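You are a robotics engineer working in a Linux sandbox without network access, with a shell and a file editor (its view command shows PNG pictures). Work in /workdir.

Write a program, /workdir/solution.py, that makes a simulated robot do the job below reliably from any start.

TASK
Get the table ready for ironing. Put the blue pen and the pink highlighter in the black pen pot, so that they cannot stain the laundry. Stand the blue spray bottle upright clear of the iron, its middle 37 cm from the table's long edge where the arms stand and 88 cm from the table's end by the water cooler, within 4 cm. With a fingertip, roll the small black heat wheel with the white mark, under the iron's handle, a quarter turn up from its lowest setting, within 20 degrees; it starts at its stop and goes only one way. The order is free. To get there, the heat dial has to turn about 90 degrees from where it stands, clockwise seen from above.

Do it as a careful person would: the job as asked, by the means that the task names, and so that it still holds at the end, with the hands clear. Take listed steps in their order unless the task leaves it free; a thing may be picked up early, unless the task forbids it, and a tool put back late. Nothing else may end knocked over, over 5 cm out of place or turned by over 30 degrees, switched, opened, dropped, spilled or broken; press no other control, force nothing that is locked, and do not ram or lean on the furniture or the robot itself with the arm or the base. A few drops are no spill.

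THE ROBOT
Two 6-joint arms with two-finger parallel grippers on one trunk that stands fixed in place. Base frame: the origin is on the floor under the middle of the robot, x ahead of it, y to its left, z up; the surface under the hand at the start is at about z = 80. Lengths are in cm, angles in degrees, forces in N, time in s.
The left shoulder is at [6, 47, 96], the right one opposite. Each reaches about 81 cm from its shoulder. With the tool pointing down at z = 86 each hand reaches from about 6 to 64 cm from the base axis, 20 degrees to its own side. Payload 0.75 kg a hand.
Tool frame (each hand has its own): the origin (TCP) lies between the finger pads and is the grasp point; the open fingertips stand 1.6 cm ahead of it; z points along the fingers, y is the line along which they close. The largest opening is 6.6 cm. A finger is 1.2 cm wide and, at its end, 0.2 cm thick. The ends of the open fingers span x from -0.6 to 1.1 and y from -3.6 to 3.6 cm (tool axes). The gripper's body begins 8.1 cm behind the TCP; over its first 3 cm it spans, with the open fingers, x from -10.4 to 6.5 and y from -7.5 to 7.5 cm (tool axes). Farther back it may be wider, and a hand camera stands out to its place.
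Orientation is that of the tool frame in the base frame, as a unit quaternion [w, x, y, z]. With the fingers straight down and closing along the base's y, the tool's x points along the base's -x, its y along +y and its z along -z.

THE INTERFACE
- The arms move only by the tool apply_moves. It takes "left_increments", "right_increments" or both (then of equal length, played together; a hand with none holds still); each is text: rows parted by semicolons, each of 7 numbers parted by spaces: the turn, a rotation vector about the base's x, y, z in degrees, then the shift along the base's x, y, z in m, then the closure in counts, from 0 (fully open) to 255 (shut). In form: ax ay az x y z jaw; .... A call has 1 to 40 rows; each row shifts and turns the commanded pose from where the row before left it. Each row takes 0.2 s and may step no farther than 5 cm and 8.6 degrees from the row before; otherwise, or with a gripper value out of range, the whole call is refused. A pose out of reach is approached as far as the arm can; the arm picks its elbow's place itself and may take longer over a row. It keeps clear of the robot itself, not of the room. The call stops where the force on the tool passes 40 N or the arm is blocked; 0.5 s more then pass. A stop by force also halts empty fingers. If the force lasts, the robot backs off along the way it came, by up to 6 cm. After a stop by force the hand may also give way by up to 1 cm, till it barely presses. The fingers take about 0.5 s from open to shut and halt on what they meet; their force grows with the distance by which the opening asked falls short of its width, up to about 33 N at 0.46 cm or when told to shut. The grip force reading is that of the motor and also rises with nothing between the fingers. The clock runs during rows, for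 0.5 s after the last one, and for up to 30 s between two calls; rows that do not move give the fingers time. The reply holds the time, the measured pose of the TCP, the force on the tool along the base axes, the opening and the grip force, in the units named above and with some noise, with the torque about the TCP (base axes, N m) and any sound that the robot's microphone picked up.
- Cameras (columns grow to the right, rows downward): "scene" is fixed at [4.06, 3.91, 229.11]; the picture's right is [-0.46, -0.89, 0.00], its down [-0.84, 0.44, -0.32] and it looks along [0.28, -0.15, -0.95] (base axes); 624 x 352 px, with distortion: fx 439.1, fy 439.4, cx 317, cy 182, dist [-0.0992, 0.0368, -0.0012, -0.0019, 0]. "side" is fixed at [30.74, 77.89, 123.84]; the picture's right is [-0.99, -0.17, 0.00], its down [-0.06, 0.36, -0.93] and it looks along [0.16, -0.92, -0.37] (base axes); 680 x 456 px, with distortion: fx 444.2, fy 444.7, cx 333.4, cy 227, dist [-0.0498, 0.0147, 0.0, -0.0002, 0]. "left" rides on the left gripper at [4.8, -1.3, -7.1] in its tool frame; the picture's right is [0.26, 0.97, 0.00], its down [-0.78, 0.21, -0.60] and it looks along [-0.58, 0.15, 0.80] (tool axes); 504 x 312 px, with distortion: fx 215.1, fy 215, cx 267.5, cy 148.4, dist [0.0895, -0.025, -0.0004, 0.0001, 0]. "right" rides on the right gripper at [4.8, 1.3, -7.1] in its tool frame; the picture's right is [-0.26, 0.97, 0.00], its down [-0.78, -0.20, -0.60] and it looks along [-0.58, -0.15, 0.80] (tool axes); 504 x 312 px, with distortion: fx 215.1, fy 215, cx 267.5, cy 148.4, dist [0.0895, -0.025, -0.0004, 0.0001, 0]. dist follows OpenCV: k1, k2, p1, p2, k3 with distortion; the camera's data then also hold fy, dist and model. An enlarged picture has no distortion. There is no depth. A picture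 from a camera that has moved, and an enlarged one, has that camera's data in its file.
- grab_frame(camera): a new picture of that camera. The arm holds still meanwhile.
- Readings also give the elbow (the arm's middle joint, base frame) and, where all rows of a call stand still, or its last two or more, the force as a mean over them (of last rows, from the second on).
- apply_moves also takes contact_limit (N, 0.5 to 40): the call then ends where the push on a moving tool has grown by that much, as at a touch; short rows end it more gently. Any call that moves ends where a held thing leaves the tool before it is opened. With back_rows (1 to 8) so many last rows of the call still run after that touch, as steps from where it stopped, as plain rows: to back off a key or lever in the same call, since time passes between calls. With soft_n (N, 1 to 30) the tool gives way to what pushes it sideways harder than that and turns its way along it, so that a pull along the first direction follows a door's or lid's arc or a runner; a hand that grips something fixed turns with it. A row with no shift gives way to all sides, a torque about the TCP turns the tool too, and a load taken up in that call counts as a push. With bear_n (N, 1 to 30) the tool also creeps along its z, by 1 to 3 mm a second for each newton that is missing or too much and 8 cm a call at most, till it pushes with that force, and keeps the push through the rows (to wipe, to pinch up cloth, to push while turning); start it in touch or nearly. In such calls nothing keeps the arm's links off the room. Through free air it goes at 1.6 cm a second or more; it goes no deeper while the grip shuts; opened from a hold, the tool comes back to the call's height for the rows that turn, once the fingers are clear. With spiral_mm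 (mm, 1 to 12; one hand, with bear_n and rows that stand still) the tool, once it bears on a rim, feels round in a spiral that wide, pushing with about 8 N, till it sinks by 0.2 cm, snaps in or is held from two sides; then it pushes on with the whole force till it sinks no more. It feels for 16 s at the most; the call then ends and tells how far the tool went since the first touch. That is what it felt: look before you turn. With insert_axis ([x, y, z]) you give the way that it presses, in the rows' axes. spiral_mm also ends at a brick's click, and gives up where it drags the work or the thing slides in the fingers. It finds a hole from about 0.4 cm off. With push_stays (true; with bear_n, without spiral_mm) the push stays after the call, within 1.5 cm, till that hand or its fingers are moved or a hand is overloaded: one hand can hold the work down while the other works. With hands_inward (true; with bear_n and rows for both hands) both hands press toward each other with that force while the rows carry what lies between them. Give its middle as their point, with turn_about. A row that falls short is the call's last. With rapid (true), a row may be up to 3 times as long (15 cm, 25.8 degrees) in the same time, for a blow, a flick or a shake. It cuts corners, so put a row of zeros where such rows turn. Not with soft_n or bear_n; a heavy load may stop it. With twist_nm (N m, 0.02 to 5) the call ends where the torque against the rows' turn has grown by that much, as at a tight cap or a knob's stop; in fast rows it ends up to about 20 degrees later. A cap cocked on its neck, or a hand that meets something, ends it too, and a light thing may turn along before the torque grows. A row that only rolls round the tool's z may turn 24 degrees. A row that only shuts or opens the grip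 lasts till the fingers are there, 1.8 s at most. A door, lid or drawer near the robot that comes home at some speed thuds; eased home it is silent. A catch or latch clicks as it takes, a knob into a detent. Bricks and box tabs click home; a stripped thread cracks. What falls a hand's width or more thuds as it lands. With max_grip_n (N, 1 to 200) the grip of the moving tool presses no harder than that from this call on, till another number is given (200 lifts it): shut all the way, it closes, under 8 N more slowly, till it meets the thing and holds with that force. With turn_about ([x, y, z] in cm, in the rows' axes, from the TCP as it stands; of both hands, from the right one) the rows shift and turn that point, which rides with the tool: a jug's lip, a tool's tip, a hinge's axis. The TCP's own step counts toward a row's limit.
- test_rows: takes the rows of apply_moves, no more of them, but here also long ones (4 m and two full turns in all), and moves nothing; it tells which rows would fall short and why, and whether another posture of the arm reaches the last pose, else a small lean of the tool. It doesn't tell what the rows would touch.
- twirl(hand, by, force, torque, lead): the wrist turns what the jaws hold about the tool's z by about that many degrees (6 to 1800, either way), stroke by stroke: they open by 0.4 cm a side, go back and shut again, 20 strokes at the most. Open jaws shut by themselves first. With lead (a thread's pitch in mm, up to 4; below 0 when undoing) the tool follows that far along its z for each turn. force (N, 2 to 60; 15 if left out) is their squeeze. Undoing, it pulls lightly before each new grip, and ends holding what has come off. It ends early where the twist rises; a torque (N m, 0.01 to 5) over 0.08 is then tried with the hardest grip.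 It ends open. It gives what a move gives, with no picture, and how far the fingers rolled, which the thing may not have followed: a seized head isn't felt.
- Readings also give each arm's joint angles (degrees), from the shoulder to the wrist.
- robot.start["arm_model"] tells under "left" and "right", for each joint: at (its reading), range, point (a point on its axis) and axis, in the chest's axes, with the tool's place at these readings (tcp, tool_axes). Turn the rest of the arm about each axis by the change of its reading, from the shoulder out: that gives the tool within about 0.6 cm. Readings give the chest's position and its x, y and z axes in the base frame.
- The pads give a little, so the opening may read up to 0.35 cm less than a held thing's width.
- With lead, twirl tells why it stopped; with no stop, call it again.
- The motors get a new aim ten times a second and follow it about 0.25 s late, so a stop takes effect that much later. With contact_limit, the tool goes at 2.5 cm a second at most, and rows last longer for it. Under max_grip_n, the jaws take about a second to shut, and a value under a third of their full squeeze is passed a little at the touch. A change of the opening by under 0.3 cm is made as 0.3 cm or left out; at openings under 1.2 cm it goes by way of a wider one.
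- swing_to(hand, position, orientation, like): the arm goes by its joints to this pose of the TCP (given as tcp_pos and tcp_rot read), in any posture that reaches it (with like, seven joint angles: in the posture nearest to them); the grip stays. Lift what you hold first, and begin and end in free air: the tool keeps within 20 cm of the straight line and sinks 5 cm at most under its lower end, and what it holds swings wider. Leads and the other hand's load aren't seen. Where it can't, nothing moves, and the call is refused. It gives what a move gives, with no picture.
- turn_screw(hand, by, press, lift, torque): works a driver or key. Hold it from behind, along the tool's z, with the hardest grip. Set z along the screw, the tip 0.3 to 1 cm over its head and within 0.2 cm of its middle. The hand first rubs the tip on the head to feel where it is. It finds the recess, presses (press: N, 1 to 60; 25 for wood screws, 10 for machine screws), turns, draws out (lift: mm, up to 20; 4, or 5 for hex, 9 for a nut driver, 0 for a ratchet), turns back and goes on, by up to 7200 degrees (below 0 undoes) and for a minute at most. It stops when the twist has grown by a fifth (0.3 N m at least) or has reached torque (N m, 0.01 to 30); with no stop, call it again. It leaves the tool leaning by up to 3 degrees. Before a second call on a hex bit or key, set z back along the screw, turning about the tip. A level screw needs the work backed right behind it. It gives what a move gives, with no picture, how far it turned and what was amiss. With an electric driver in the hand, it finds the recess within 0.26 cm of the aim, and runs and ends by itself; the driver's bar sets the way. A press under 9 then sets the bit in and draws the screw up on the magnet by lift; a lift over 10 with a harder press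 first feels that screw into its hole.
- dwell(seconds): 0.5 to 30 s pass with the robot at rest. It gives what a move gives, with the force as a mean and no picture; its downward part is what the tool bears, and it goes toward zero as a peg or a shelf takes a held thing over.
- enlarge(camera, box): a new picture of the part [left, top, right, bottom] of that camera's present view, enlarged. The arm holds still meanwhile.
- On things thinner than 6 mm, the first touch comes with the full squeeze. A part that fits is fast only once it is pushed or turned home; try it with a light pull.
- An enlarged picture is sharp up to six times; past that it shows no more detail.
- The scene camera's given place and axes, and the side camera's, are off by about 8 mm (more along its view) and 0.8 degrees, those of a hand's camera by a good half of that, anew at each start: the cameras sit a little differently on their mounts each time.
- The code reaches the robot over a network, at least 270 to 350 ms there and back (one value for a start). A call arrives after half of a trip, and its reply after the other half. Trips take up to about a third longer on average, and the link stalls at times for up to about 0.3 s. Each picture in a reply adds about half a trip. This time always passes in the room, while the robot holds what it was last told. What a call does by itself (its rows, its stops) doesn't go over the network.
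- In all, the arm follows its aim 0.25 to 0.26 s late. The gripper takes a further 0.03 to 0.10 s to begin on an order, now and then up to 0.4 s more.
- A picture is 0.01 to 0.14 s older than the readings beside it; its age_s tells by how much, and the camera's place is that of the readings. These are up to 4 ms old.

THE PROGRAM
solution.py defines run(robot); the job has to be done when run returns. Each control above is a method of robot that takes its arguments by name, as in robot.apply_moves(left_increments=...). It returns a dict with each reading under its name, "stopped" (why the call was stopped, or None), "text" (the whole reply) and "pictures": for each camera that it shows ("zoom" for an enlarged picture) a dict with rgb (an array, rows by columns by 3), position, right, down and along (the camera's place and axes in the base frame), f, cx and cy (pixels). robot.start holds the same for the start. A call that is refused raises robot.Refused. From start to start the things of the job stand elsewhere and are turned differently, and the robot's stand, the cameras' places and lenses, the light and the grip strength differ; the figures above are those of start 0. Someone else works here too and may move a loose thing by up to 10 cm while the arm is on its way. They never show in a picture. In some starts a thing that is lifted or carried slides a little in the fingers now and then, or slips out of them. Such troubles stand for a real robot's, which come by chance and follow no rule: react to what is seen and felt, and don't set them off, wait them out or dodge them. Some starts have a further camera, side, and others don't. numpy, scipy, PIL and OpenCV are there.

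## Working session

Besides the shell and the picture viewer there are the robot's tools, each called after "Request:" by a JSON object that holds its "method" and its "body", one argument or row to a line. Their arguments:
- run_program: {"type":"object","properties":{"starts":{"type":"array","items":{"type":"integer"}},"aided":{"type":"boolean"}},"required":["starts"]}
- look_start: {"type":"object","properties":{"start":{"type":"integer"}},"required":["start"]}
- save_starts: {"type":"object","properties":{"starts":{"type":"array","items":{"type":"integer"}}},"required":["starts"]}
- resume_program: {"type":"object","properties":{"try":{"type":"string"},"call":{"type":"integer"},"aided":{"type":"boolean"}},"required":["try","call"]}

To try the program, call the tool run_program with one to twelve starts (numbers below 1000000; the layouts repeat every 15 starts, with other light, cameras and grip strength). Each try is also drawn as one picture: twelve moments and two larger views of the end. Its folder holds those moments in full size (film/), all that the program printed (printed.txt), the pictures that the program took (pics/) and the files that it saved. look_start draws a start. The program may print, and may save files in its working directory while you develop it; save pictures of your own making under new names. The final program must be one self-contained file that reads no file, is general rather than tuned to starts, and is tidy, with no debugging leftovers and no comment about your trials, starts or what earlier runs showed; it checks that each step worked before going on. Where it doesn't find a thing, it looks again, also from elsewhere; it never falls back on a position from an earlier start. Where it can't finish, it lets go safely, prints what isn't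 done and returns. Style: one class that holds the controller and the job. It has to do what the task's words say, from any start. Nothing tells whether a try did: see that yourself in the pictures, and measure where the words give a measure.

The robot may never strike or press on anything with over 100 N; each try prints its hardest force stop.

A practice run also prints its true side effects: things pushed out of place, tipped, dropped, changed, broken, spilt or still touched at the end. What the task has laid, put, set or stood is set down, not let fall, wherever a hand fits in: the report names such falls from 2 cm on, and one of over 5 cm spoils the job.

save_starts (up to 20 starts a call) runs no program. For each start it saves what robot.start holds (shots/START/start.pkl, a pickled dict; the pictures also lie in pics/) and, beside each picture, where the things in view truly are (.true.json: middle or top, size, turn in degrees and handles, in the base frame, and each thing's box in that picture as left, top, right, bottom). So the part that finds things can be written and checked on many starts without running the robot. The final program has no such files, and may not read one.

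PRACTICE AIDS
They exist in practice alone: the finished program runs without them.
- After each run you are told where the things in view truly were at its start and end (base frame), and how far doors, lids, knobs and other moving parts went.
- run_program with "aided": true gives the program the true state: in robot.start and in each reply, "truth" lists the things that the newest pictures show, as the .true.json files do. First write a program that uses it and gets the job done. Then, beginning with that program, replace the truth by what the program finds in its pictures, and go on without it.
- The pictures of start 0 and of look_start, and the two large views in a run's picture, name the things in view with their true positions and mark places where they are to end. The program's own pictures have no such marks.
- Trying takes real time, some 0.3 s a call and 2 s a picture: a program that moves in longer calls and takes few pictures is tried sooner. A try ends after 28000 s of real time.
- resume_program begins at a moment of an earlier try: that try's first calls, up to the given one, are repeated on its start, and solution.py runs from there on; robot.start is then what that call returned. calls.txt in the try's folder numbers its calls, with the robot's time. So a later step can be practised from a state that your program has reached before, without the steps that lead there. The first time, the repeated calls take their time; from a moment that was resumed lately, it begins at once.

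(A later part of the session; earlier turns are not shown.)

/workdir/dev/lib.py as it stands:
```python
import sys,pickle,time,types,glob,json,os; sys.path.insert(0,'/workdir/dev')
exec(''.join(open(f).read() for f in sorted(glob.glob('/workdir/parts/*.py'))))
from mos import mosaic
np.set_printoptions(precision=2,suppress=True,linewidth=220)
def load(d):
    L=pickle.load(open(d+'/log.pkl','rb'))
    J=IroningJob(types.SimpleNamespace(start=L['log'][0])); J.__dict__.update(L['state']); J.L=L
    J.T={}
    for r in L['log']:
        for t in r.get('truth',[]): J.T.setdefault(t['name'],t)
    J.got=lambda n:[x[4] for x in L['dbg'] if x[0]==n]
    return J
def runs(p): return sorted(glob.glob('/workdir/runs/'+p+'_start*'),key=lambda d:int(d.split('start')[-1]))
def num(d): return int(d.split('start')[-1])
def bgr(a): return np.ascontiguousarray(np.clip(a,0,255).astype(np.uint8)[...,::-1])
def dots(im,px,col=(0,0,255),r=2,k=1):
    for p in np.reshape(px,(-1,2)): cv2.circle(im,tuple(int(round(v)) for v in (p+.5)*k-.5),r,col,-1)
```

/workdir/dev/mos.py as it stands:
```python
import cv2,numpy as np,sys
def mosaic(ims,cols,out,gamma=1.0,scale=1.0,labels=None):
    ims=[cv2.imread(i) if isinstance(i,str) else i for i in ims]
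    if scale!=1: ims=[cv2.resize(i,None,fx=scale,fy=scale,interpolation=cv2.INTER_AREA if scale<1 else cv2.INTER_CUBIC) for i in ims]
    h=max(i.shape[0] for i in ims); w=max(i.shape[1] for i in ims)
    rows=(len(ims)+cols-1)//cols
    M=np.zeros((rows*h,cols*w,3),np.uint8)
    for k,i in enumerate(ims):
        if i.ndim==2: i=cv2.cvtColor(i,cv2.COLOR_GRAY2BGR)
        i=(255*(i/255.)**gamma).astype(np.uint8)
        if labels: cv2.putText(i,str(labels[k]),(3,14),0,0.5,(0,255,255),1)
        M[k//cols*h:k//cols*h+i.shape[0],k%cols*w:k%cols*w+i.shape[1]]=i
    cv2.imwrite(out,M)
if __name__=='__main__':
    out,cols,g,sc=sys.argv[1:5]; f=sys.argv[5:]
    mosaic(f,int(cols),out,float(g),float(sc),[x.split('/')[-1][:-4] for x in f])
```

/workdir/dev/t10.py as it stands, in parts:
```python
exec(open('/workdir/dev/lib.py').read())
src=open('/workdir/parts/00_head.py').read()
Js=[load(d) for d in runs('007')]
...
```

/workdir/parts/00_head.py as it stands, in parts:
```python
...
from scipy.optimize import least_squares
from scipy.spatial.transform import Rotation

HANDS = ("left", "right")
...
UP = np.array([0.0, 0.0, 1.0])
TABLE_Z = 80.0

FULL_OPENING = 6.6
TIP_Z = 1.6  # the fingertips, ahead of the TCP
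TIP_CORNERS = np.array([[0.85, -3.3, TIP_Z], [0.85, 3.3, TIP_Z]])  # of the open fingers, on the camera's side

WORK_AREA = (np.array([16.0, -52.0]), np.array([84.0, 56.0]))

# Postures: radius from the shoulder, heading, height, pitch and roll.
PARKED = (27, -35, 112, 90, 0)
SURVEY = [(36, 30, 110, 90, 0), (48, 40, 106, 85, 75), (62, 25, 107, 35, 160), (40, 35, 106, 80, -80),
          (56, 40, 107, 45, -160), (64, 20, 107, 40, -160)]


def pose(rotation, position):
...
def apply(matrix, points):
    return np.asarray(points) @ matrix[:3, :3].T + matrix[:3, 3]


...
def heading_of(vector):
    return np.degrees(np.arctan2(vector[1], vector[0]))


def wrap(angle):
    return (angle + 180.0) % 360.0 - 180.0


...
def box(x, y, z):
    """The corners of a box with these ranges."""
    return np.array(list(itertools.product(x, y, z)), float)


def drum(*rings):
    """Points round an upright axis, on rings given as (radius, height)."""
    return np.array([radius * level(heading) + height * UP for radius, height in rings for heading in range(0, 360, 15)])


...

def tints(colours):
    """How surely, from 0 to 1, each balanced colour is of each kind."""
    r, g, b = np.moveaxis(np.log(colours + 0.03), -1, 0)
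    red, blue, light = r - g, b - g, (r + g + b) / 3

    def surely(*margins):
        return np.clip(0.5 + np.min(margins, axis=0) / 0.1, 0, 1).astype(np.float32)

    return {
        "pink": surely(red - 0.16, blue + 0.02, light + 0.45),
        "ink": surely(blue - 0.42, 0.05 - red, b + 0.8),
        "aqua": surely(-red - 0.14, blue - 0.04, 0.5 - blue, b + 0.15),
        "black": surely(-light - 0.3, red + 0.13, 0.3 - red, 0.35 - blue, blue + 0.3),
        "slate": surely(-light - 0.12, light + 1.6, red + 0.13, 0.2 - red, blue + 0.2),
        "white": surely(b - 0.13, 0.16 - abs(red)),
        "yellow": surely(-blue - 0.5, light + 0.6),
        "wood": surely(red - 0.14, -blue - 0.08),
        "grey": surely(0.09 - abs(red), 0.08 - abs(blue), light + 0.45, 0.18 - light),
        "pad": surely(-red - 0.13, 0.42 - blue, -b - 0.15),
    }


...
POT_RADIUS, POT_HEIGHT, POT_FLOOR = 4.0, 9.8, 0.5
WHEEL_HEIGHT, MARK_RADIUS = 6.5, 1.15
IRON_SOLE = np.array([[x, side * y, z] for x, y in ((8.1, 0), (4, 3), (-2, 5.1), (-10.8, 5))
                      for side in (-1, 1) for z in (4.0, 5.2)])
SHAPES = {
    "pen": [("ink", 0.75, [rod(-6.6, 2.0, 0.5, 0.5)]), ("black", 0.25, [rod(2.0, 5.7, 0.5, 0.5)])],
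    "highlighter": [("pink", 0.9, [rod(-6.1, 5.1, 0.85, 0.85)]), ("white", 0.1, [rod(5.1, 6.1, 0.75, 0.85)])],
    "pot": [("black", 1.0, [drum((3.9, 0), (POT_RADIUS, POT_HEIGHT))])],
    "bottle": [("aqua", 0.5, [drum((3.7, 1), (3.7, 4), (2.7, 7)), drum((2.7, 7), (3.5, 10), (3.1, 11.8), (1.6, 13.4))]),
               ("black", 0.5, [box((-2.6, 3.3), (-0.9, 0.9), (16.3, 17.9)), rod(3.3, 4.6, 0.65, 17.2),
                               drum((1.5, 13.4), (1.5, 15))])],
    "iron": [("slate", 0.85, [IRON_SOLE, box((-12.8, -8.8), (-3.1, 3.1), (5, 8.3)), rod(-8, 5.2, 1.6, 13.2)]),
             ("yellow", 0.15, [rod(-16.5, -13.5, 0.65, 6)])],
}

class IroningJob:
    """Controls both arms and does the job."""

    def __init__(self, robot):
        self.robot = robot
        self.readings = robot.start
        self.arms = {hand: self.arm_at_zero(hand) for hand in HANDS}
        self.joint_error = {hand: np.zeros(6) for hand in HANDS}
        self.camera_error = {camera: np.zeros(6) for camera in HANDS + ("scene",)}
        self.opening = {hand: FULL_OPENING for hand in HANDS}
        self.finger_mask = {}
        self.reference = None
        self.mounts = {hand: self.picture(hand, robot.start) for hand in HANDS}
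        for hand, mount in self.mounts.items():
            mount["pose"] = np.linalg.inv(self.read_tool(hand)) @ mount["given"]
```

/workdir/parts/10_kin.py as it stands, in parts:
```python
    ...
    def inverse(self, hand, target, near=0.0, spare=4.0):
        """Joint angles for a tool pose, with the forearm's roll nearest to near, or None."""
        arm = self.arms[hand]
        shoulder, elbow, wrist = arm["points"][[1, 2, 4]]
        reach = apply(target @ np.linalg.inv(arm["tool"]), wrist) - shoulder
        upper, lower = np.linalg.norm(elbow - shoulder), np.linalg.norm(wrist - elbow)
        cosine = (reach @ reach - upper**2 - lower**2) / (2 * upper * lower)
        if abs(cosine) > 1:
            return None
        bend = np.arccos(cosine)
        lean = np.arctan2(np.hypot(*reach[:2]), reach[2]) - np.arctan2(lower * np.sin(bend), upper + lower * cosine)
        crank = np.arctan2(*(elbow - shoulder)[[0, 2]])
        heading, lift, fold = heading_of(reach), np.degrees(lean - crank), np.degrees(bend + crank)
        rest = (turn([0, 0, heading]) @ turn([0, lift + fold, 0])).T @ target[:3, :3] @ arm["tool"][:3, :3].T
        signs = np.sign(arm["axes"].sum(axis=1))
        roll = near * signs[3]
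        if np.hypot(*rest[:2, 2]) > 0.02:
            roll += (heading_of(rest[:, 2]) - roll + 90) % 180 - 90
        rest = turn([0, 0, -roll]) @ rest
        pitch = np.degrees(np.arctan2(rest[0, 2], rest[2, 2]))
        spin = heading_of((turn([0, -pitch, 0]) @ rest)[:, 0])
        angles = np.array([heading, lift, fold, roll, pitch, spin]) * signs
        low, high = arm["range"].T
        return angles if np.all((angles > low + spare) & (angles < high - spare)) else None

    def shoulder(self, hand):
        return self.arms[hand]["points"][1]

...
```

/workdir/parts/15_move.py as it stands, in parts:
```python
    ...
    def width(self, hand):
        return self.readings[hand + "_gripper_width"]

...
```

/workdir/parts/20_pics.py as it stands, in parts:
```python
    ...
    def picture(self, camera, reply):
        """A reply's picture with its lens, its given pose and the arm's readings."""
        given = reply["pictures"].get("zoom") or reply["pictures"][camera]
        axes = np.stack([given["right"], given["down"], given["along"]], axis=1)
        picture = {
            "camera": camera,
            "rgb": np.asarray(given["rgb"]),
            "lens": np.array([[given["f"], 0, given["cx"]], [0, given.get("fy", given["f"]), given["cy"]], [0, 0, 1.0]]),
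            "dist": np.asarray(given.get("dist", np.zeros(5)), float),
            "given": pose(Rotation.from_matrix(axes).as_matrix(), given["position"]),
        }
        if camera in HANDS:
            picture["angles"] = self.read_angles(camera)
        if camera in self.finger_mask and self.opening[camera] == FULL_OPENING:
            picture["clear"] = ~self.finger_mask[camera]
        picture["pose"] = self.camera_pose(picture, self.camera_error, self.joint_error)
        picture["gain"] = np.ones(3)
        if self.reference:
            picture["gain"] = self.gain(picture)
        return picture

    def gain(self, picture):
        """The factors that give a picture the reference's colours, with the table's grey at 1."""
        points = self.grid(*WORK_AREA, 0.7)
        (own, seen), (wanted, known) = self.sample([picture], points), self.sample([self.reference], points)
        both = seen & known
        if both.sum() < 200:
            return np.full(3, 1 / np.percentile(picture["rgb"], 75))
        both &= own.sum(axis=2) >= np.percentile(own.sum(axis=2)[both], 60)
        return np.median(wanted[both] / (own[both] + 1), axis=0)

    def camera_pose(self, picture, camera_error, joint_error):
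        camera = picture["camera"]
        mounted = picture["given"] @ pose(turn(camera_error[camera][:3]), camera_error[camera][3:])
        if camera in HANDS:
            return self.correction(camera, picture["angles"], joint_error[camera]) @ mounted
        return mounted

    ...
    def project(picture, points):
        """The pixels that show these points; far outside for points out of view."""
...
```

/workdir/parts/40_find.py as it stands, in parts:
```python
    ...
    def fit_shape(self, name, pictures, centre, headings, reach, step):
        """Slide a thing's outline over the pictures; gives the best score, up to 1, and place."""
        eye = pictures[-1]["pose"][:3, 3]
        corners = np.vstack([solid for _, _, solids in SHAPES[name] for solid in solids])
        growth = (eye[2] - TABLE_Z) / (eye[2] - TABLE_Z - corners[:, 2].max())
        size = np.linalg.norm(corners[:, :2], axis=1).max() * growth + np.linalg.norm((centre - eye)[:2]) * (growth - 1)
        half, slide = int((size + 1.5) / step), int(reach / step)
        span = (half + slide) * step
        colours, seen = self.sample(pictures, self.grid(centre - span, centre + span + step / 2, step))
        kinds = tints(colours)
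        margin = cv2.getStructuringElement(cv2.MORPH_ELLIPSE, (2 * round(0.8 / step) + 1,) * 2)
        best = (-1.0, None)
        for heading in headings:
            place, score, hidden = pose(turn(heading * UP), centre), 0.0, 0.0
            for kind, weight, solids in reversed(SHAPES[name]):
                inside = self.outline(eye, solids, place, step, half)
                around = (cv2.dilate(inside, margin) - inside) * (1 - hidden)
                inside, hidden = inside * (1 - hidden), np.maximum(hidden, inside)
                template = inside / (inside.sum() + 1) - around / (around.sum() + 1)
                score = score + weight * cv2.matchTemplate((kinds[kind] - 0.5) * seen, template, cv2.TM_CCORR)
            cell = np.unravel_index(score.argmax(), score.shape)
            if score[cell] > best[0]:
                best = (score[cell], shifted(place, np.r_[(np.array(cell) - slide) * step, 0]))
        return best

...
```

```bash
cd /workdir && python - <<'E'
import re
def sub(f,a,b):
    s=open(f).read(); assert s.count(a)==1,(f,a,s.count(a)); open(f,'w').write(s.replace(a,b))
h='parts/00_head.py'
sub(h,'light + 1.6, red + 0.13','light + 1.6, red + 0.09')
sub(h,'("slate", 0.85','("slate", 0.8'); sub(h,'("yellow", 0.15','("yellow", 0.2')
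sub(h,'from scipy.spatial.transform','from scipy.spatial import ConvexHull\nfrom scipy.spatial.transform')
sub(h,'''TABLE_Z = 80.0
''','''TABLE_Z = 80.0

BOTTLE_FROM_EDGE, BOTTLE_FROM_END, BOTTLE_WITHIN = 37.0, 88.0, 2.8
WHEEL_TURN, WHEEL_WITHIN = 90.0, 8.0
PENS = ("highlighter", "pen")
TRIES = 5
SURE = 0.38  # the score from which a match is believed
ROOMY = 6.0  # a gap that is as good as any wider one
''')
sub(h,'''          (56, 40, 107, 45, -160), (64, 20, 107, 40, -160)]
''','''          (56, 40, 107, 45, -160), (64, 20, 107, 40, -160)]
END_VIEWS = [(52, -55, 106, 75, 0), (60, -55, 104, 25, -160), (58, -70, 108, 60, 0)]
''')
sub(h,'''def tints(colours):''','''def skin(solids):
    """Points spread all over convex solids."""
    points = np.vstack([np.linspace(solid[:, None], solid, 7).reshape(-1, 3) for solid in solids])
    return points[np.unique(np.round(points / 0.7), axis=0, return_index=True)[1]]


def gripper(opening):
    """The gripper's convex parts in its tool frame: fingers, rail, plate, camera, weight and motor."""
    inner = opening / 2
    finger = np.vstack([box((-0.35, 0.85), (inner, inner + 0.3), (TIP_Z,)),
                        box((-2.45, 2.95), (inner, inner + 2.5), (-8.1, -4.5))])
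    return [finger, finger * [1, -1, 1], box((-2, 2), (-7.5, 7.5), (-10.5, -8.1)),
            box((-3.1, 3.1), (-5.2, 5.2), (-10.5, -8.1)), box((3, 6.7), (-2.6, 2.6), (-10, -6.8)),
            box((-10.4, -5), (-2.3, 2.3), (-13, -9.3)), box((-5, 3), (-3, 3), (-24, -10.5))]


def tints(colours):''')
sub(h,'''WHEEL_HEIGHT, MARK_RADIUS = 6.5, 1.15
''','''WHEEL_HEIGHT, MARK_RADIUS = 6.5, 1.15
HEAD_HEIGHT = 17.1
HALF_LENGTH = {"pen": 7.1, "highlighter": 6.1}
THICKNESS = {"pen": 1.0, "highlighter": 1.7, "bottle": 1.8}  # where the fingers hold it
''')
sub(h,'''

class IroningJob:''','''

def solids_of(name):
    return [solid for _, _, solids in SHAPES[name] for solid in solids]


class Setback(Exception):
    """A step did not work out."""


class IroningJob:''')
sub(h,'''        self.reference = None
''','''        self.reference = None
        self.edge = self.goal = None
        self.places, self.obstacles, self.potted = {}, {}, set()
        self.held = {}
''')
sub('parts/10_kin.py','''            roll += (heading_of(rest[:, 2]) - roll + 90) % 180 - 90
''','''            upright = heading_of(rest[:, 2])
            roll = upright if abs(upright - roll) < 120 else wrap(upright + 180)
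''')
sub('parts/10_kin.py','"""Joint angles for a tool pose, with the forearm\'s roll nearest to near, or None."""','"""Joint angles for a tool pose, with the forearm\'s roll not far from near, or None."""')
sub('parts/20_pics.py','''        if camera in self.finger_mask and''','''        picture["pose"] = self.camera_pose(picture, self.camera_error, self.joint_error)
        if camera == "scene":
            picture["clear"] = ~self.arms_mask(picture)
        elif camera in self.finger_mask and''')
sub('parts/20_pics.py','''~self.finger_mask[camera]
        picture["pose"] = self.camera_pose(picture, self.camera_error, self.joint_error)
''','''~self.finger_mask[camera]
''')
sub('parts/20_pics.py','''    def gain(self''','''    def arms_mask(self, picture):
        """The pixels of a scene picture that the arms and their loads may cover."""
        mask = np.zeros(picture["rgb"].shape[:2], np.uint8)
        joint = drum((4.5, -4), (4.5, 4))
        for hand in HANDS:
            tool, elbow = self.tool(hand), joint + self.readings[hand + "_elbow"]
            solids = [apply(tool, solid) for solid in gripper(self.width(hand)) + self.load(hand)]
            solids += [np.vstack([elbow, joint + end]) for end in (self.shoulder(hand), apply(tool, -26 * UP))]
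            for solid in solids:
                cv2.fillConvexPoly(mask, cv2.convexHull(self.project(picture, solid).astype(np.int32)), 1)
        return ndimage.binary_dilation(mask, iterations=int(picture["lens"][0, 0] / 250) + 1)

    def gain(self''')
sub('parts/40_find.py','np.vstack([solid for _, _, solids in SHAPES[name] for solid in solids])','np.vstack(solids_of(name))')
E
python - <<'E'
exec(open('/workdir/dev/lib.py').read())
J=load('/workdir/runs/007_start0')
for h in HANDS: print(J.arms[h]['axes'],J.arms[h]['points'],J.arms[h]['tool'],J.arms[h]['range'])
print(len(skin(gripper(4))),len(skin(solids_of('bottle'))),len(skin(solids_of('pen'))))
print(J.L['log'][60]['text'])
for r in J.L['log'][58:62]: print(r['call'],list(r.keys()),list(r['pictures']))
E
```

```text
[[ 0.  0. -1.]
 [ 0.  1.  0.]
 [ 0.  1. -0.]
 [-0.  0. -1.]
 [ 0.  1. -0.]
 [-0. -0. -1.]] [[  6.01  46.99  91.19]
 [  6.01  46.99  96.  ]
 [ 11.96  46.98 126.  ]
 [ 11.97  46.99 146.  ]
 [ 11.97  46.99 156.  ]
 [ 11.96  46.99 166.47]] [[  1.     0.    -0.    11.96]
 [ -0.     1.     0.    46.99]
 [  0.    -0.     1.   175.98]
 [  0.     0.     0.     1.  ]] [[-175.  175.]
 [-104.   70.]
 [   2.  178.]
 [-175.  175.]
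 [-105.  126.]
 [-175.  175.]]
[[ 0.  0.  1.]
 [ 0.  1. -0.]
 [ 0.  1. -0.]
 [ 0.  0.  1.]
 [ 0.  1. -0.]
 [ 0. -0.  1.]] [[  5.99 -47.01  91.2 ]
 [  5.99 -47.01  96.  ]
 [ 11.95 -47.01 126.  ]
 [ 11.95 -47.01 145.99]
 [ 11.95 -47.01 155.99]
 [ 11.95 -47.01 166.47]] [[  1.    -0.    -0.    11.94]
 [  0.     1.     0.   -47.01]
 [  0.    -0.     1.   175.97]
 [  0.     0.     0.     1.  ]] [[-175.  175.]
 [-104.   70.]
 [   2.  178.]
 [-175.  175.]
 [-105.  126.]
 [-175.  175.]]
914 1745 72
time: 149.1
left_tcp_pos: [27.73, 61.95, 111.14]
left_tcp_rot: [-0.01, -0.3, 0.954, -0.024]
left_wrist_force: [2.6, 1.3, -5.1]
left_ft_torque: [0.22, -0.23, 0.0]
left_gripper_width: 6.59
left_grasp_force: 0.0
left_joint angles: [-36.2, -16.1, 0.0, 97.3, 2.3, 100.9, -1.0]
left_elbow: [3.9, 45.5, 126.5]
right_tcp_pos: [47.76, -11.31, 109.35]
right_tcp_rot: [0.561, -0.294, 0.749, 0.193]
right_wrist_force: [2.2, 1.0, 7.6]
right_ft_torque: [-0.32, 0.31, 0.04]
right_gripper_width: 6.59
right_grasp_force: 0.0
right_joint angles: [40.6, 3.3, 0.0, 106.8, 2.4, -2.9, -4.9]
right_elbow: [11.8, -41.99, 125.6]
right joints allow a turn about the tool's z of: [190.0, -180.0]
chest position: [-0.0, -0.01, 96.0]
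chest axes: [[1.0, 0.0, 0.0], [0.0, 1.0, 0.0], [0.0, 0.0, 1.0]]
enlarge ['stopped', 'text', '4.92 times; it has an f, cx and cy of its own', 'truth', 'pictures', 'call', 'args'] ['zoom']
apply_moves ['stopped', 'text', 'time', 'left_tcp_pos', 'left_tcp_rot', 'left_wrist_force', 'left_ft_torque', 'left_gripper_width', 'left_grasp_force', 'left_joint angles', 'left_elbow', 'right_tcp_pos', 'right_tcp_rot', 'right_wrist_force', 'right_ft_torque', 'right_gripper_width', 'right_grasp_force', 'right_joint angles', 'right_elbow', "left joints allow a turn about the tool's z of", 'chest position', 'chest axes', 'truth', 'pictures', 'call', 'args'] []
apply_moves ['stopped', 'text', 'time', 'left_tcp_pos', 'left_tcp_rot', 'left_wrist_force', 'left_ft_torque', 'left_gripper_width', 'left_grasp_force', 'left_joint angles', 'left_elbow', 'right_tcp_pos', 'right_tcp_rot', 'right_wrist_force', 'right_ft_torque', 'right_gripper_width', 'right_grasp_force', 'right_joint angles', 'right_elbow', "right joints allow a turn about the tool's z of", 'chest position', 'chest axes', 'truth', 'pictures', 'call', 'args'] []
apply_moves ['stopped', 'text', 'time', 'left_tcp_pos', 'left_tcp_rot', 'left_wrist_force', 'left_ft_torque', 'left_gripper_width', 'left_grasp_force', 'left_joint angles', 'left_elbow', 'right_tcp_pos', 'right_tcp_rot', 'right_wrist_force', 'right_ft_torque', 'right_gripper_width', 'right_grasp_force', 'right_joint angles', 'right_elbow', "right joints allow a turn about the tool's z of", 'chest position', 'chest axes', 'truth', 'pictures', 'call', 'args'] []
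```

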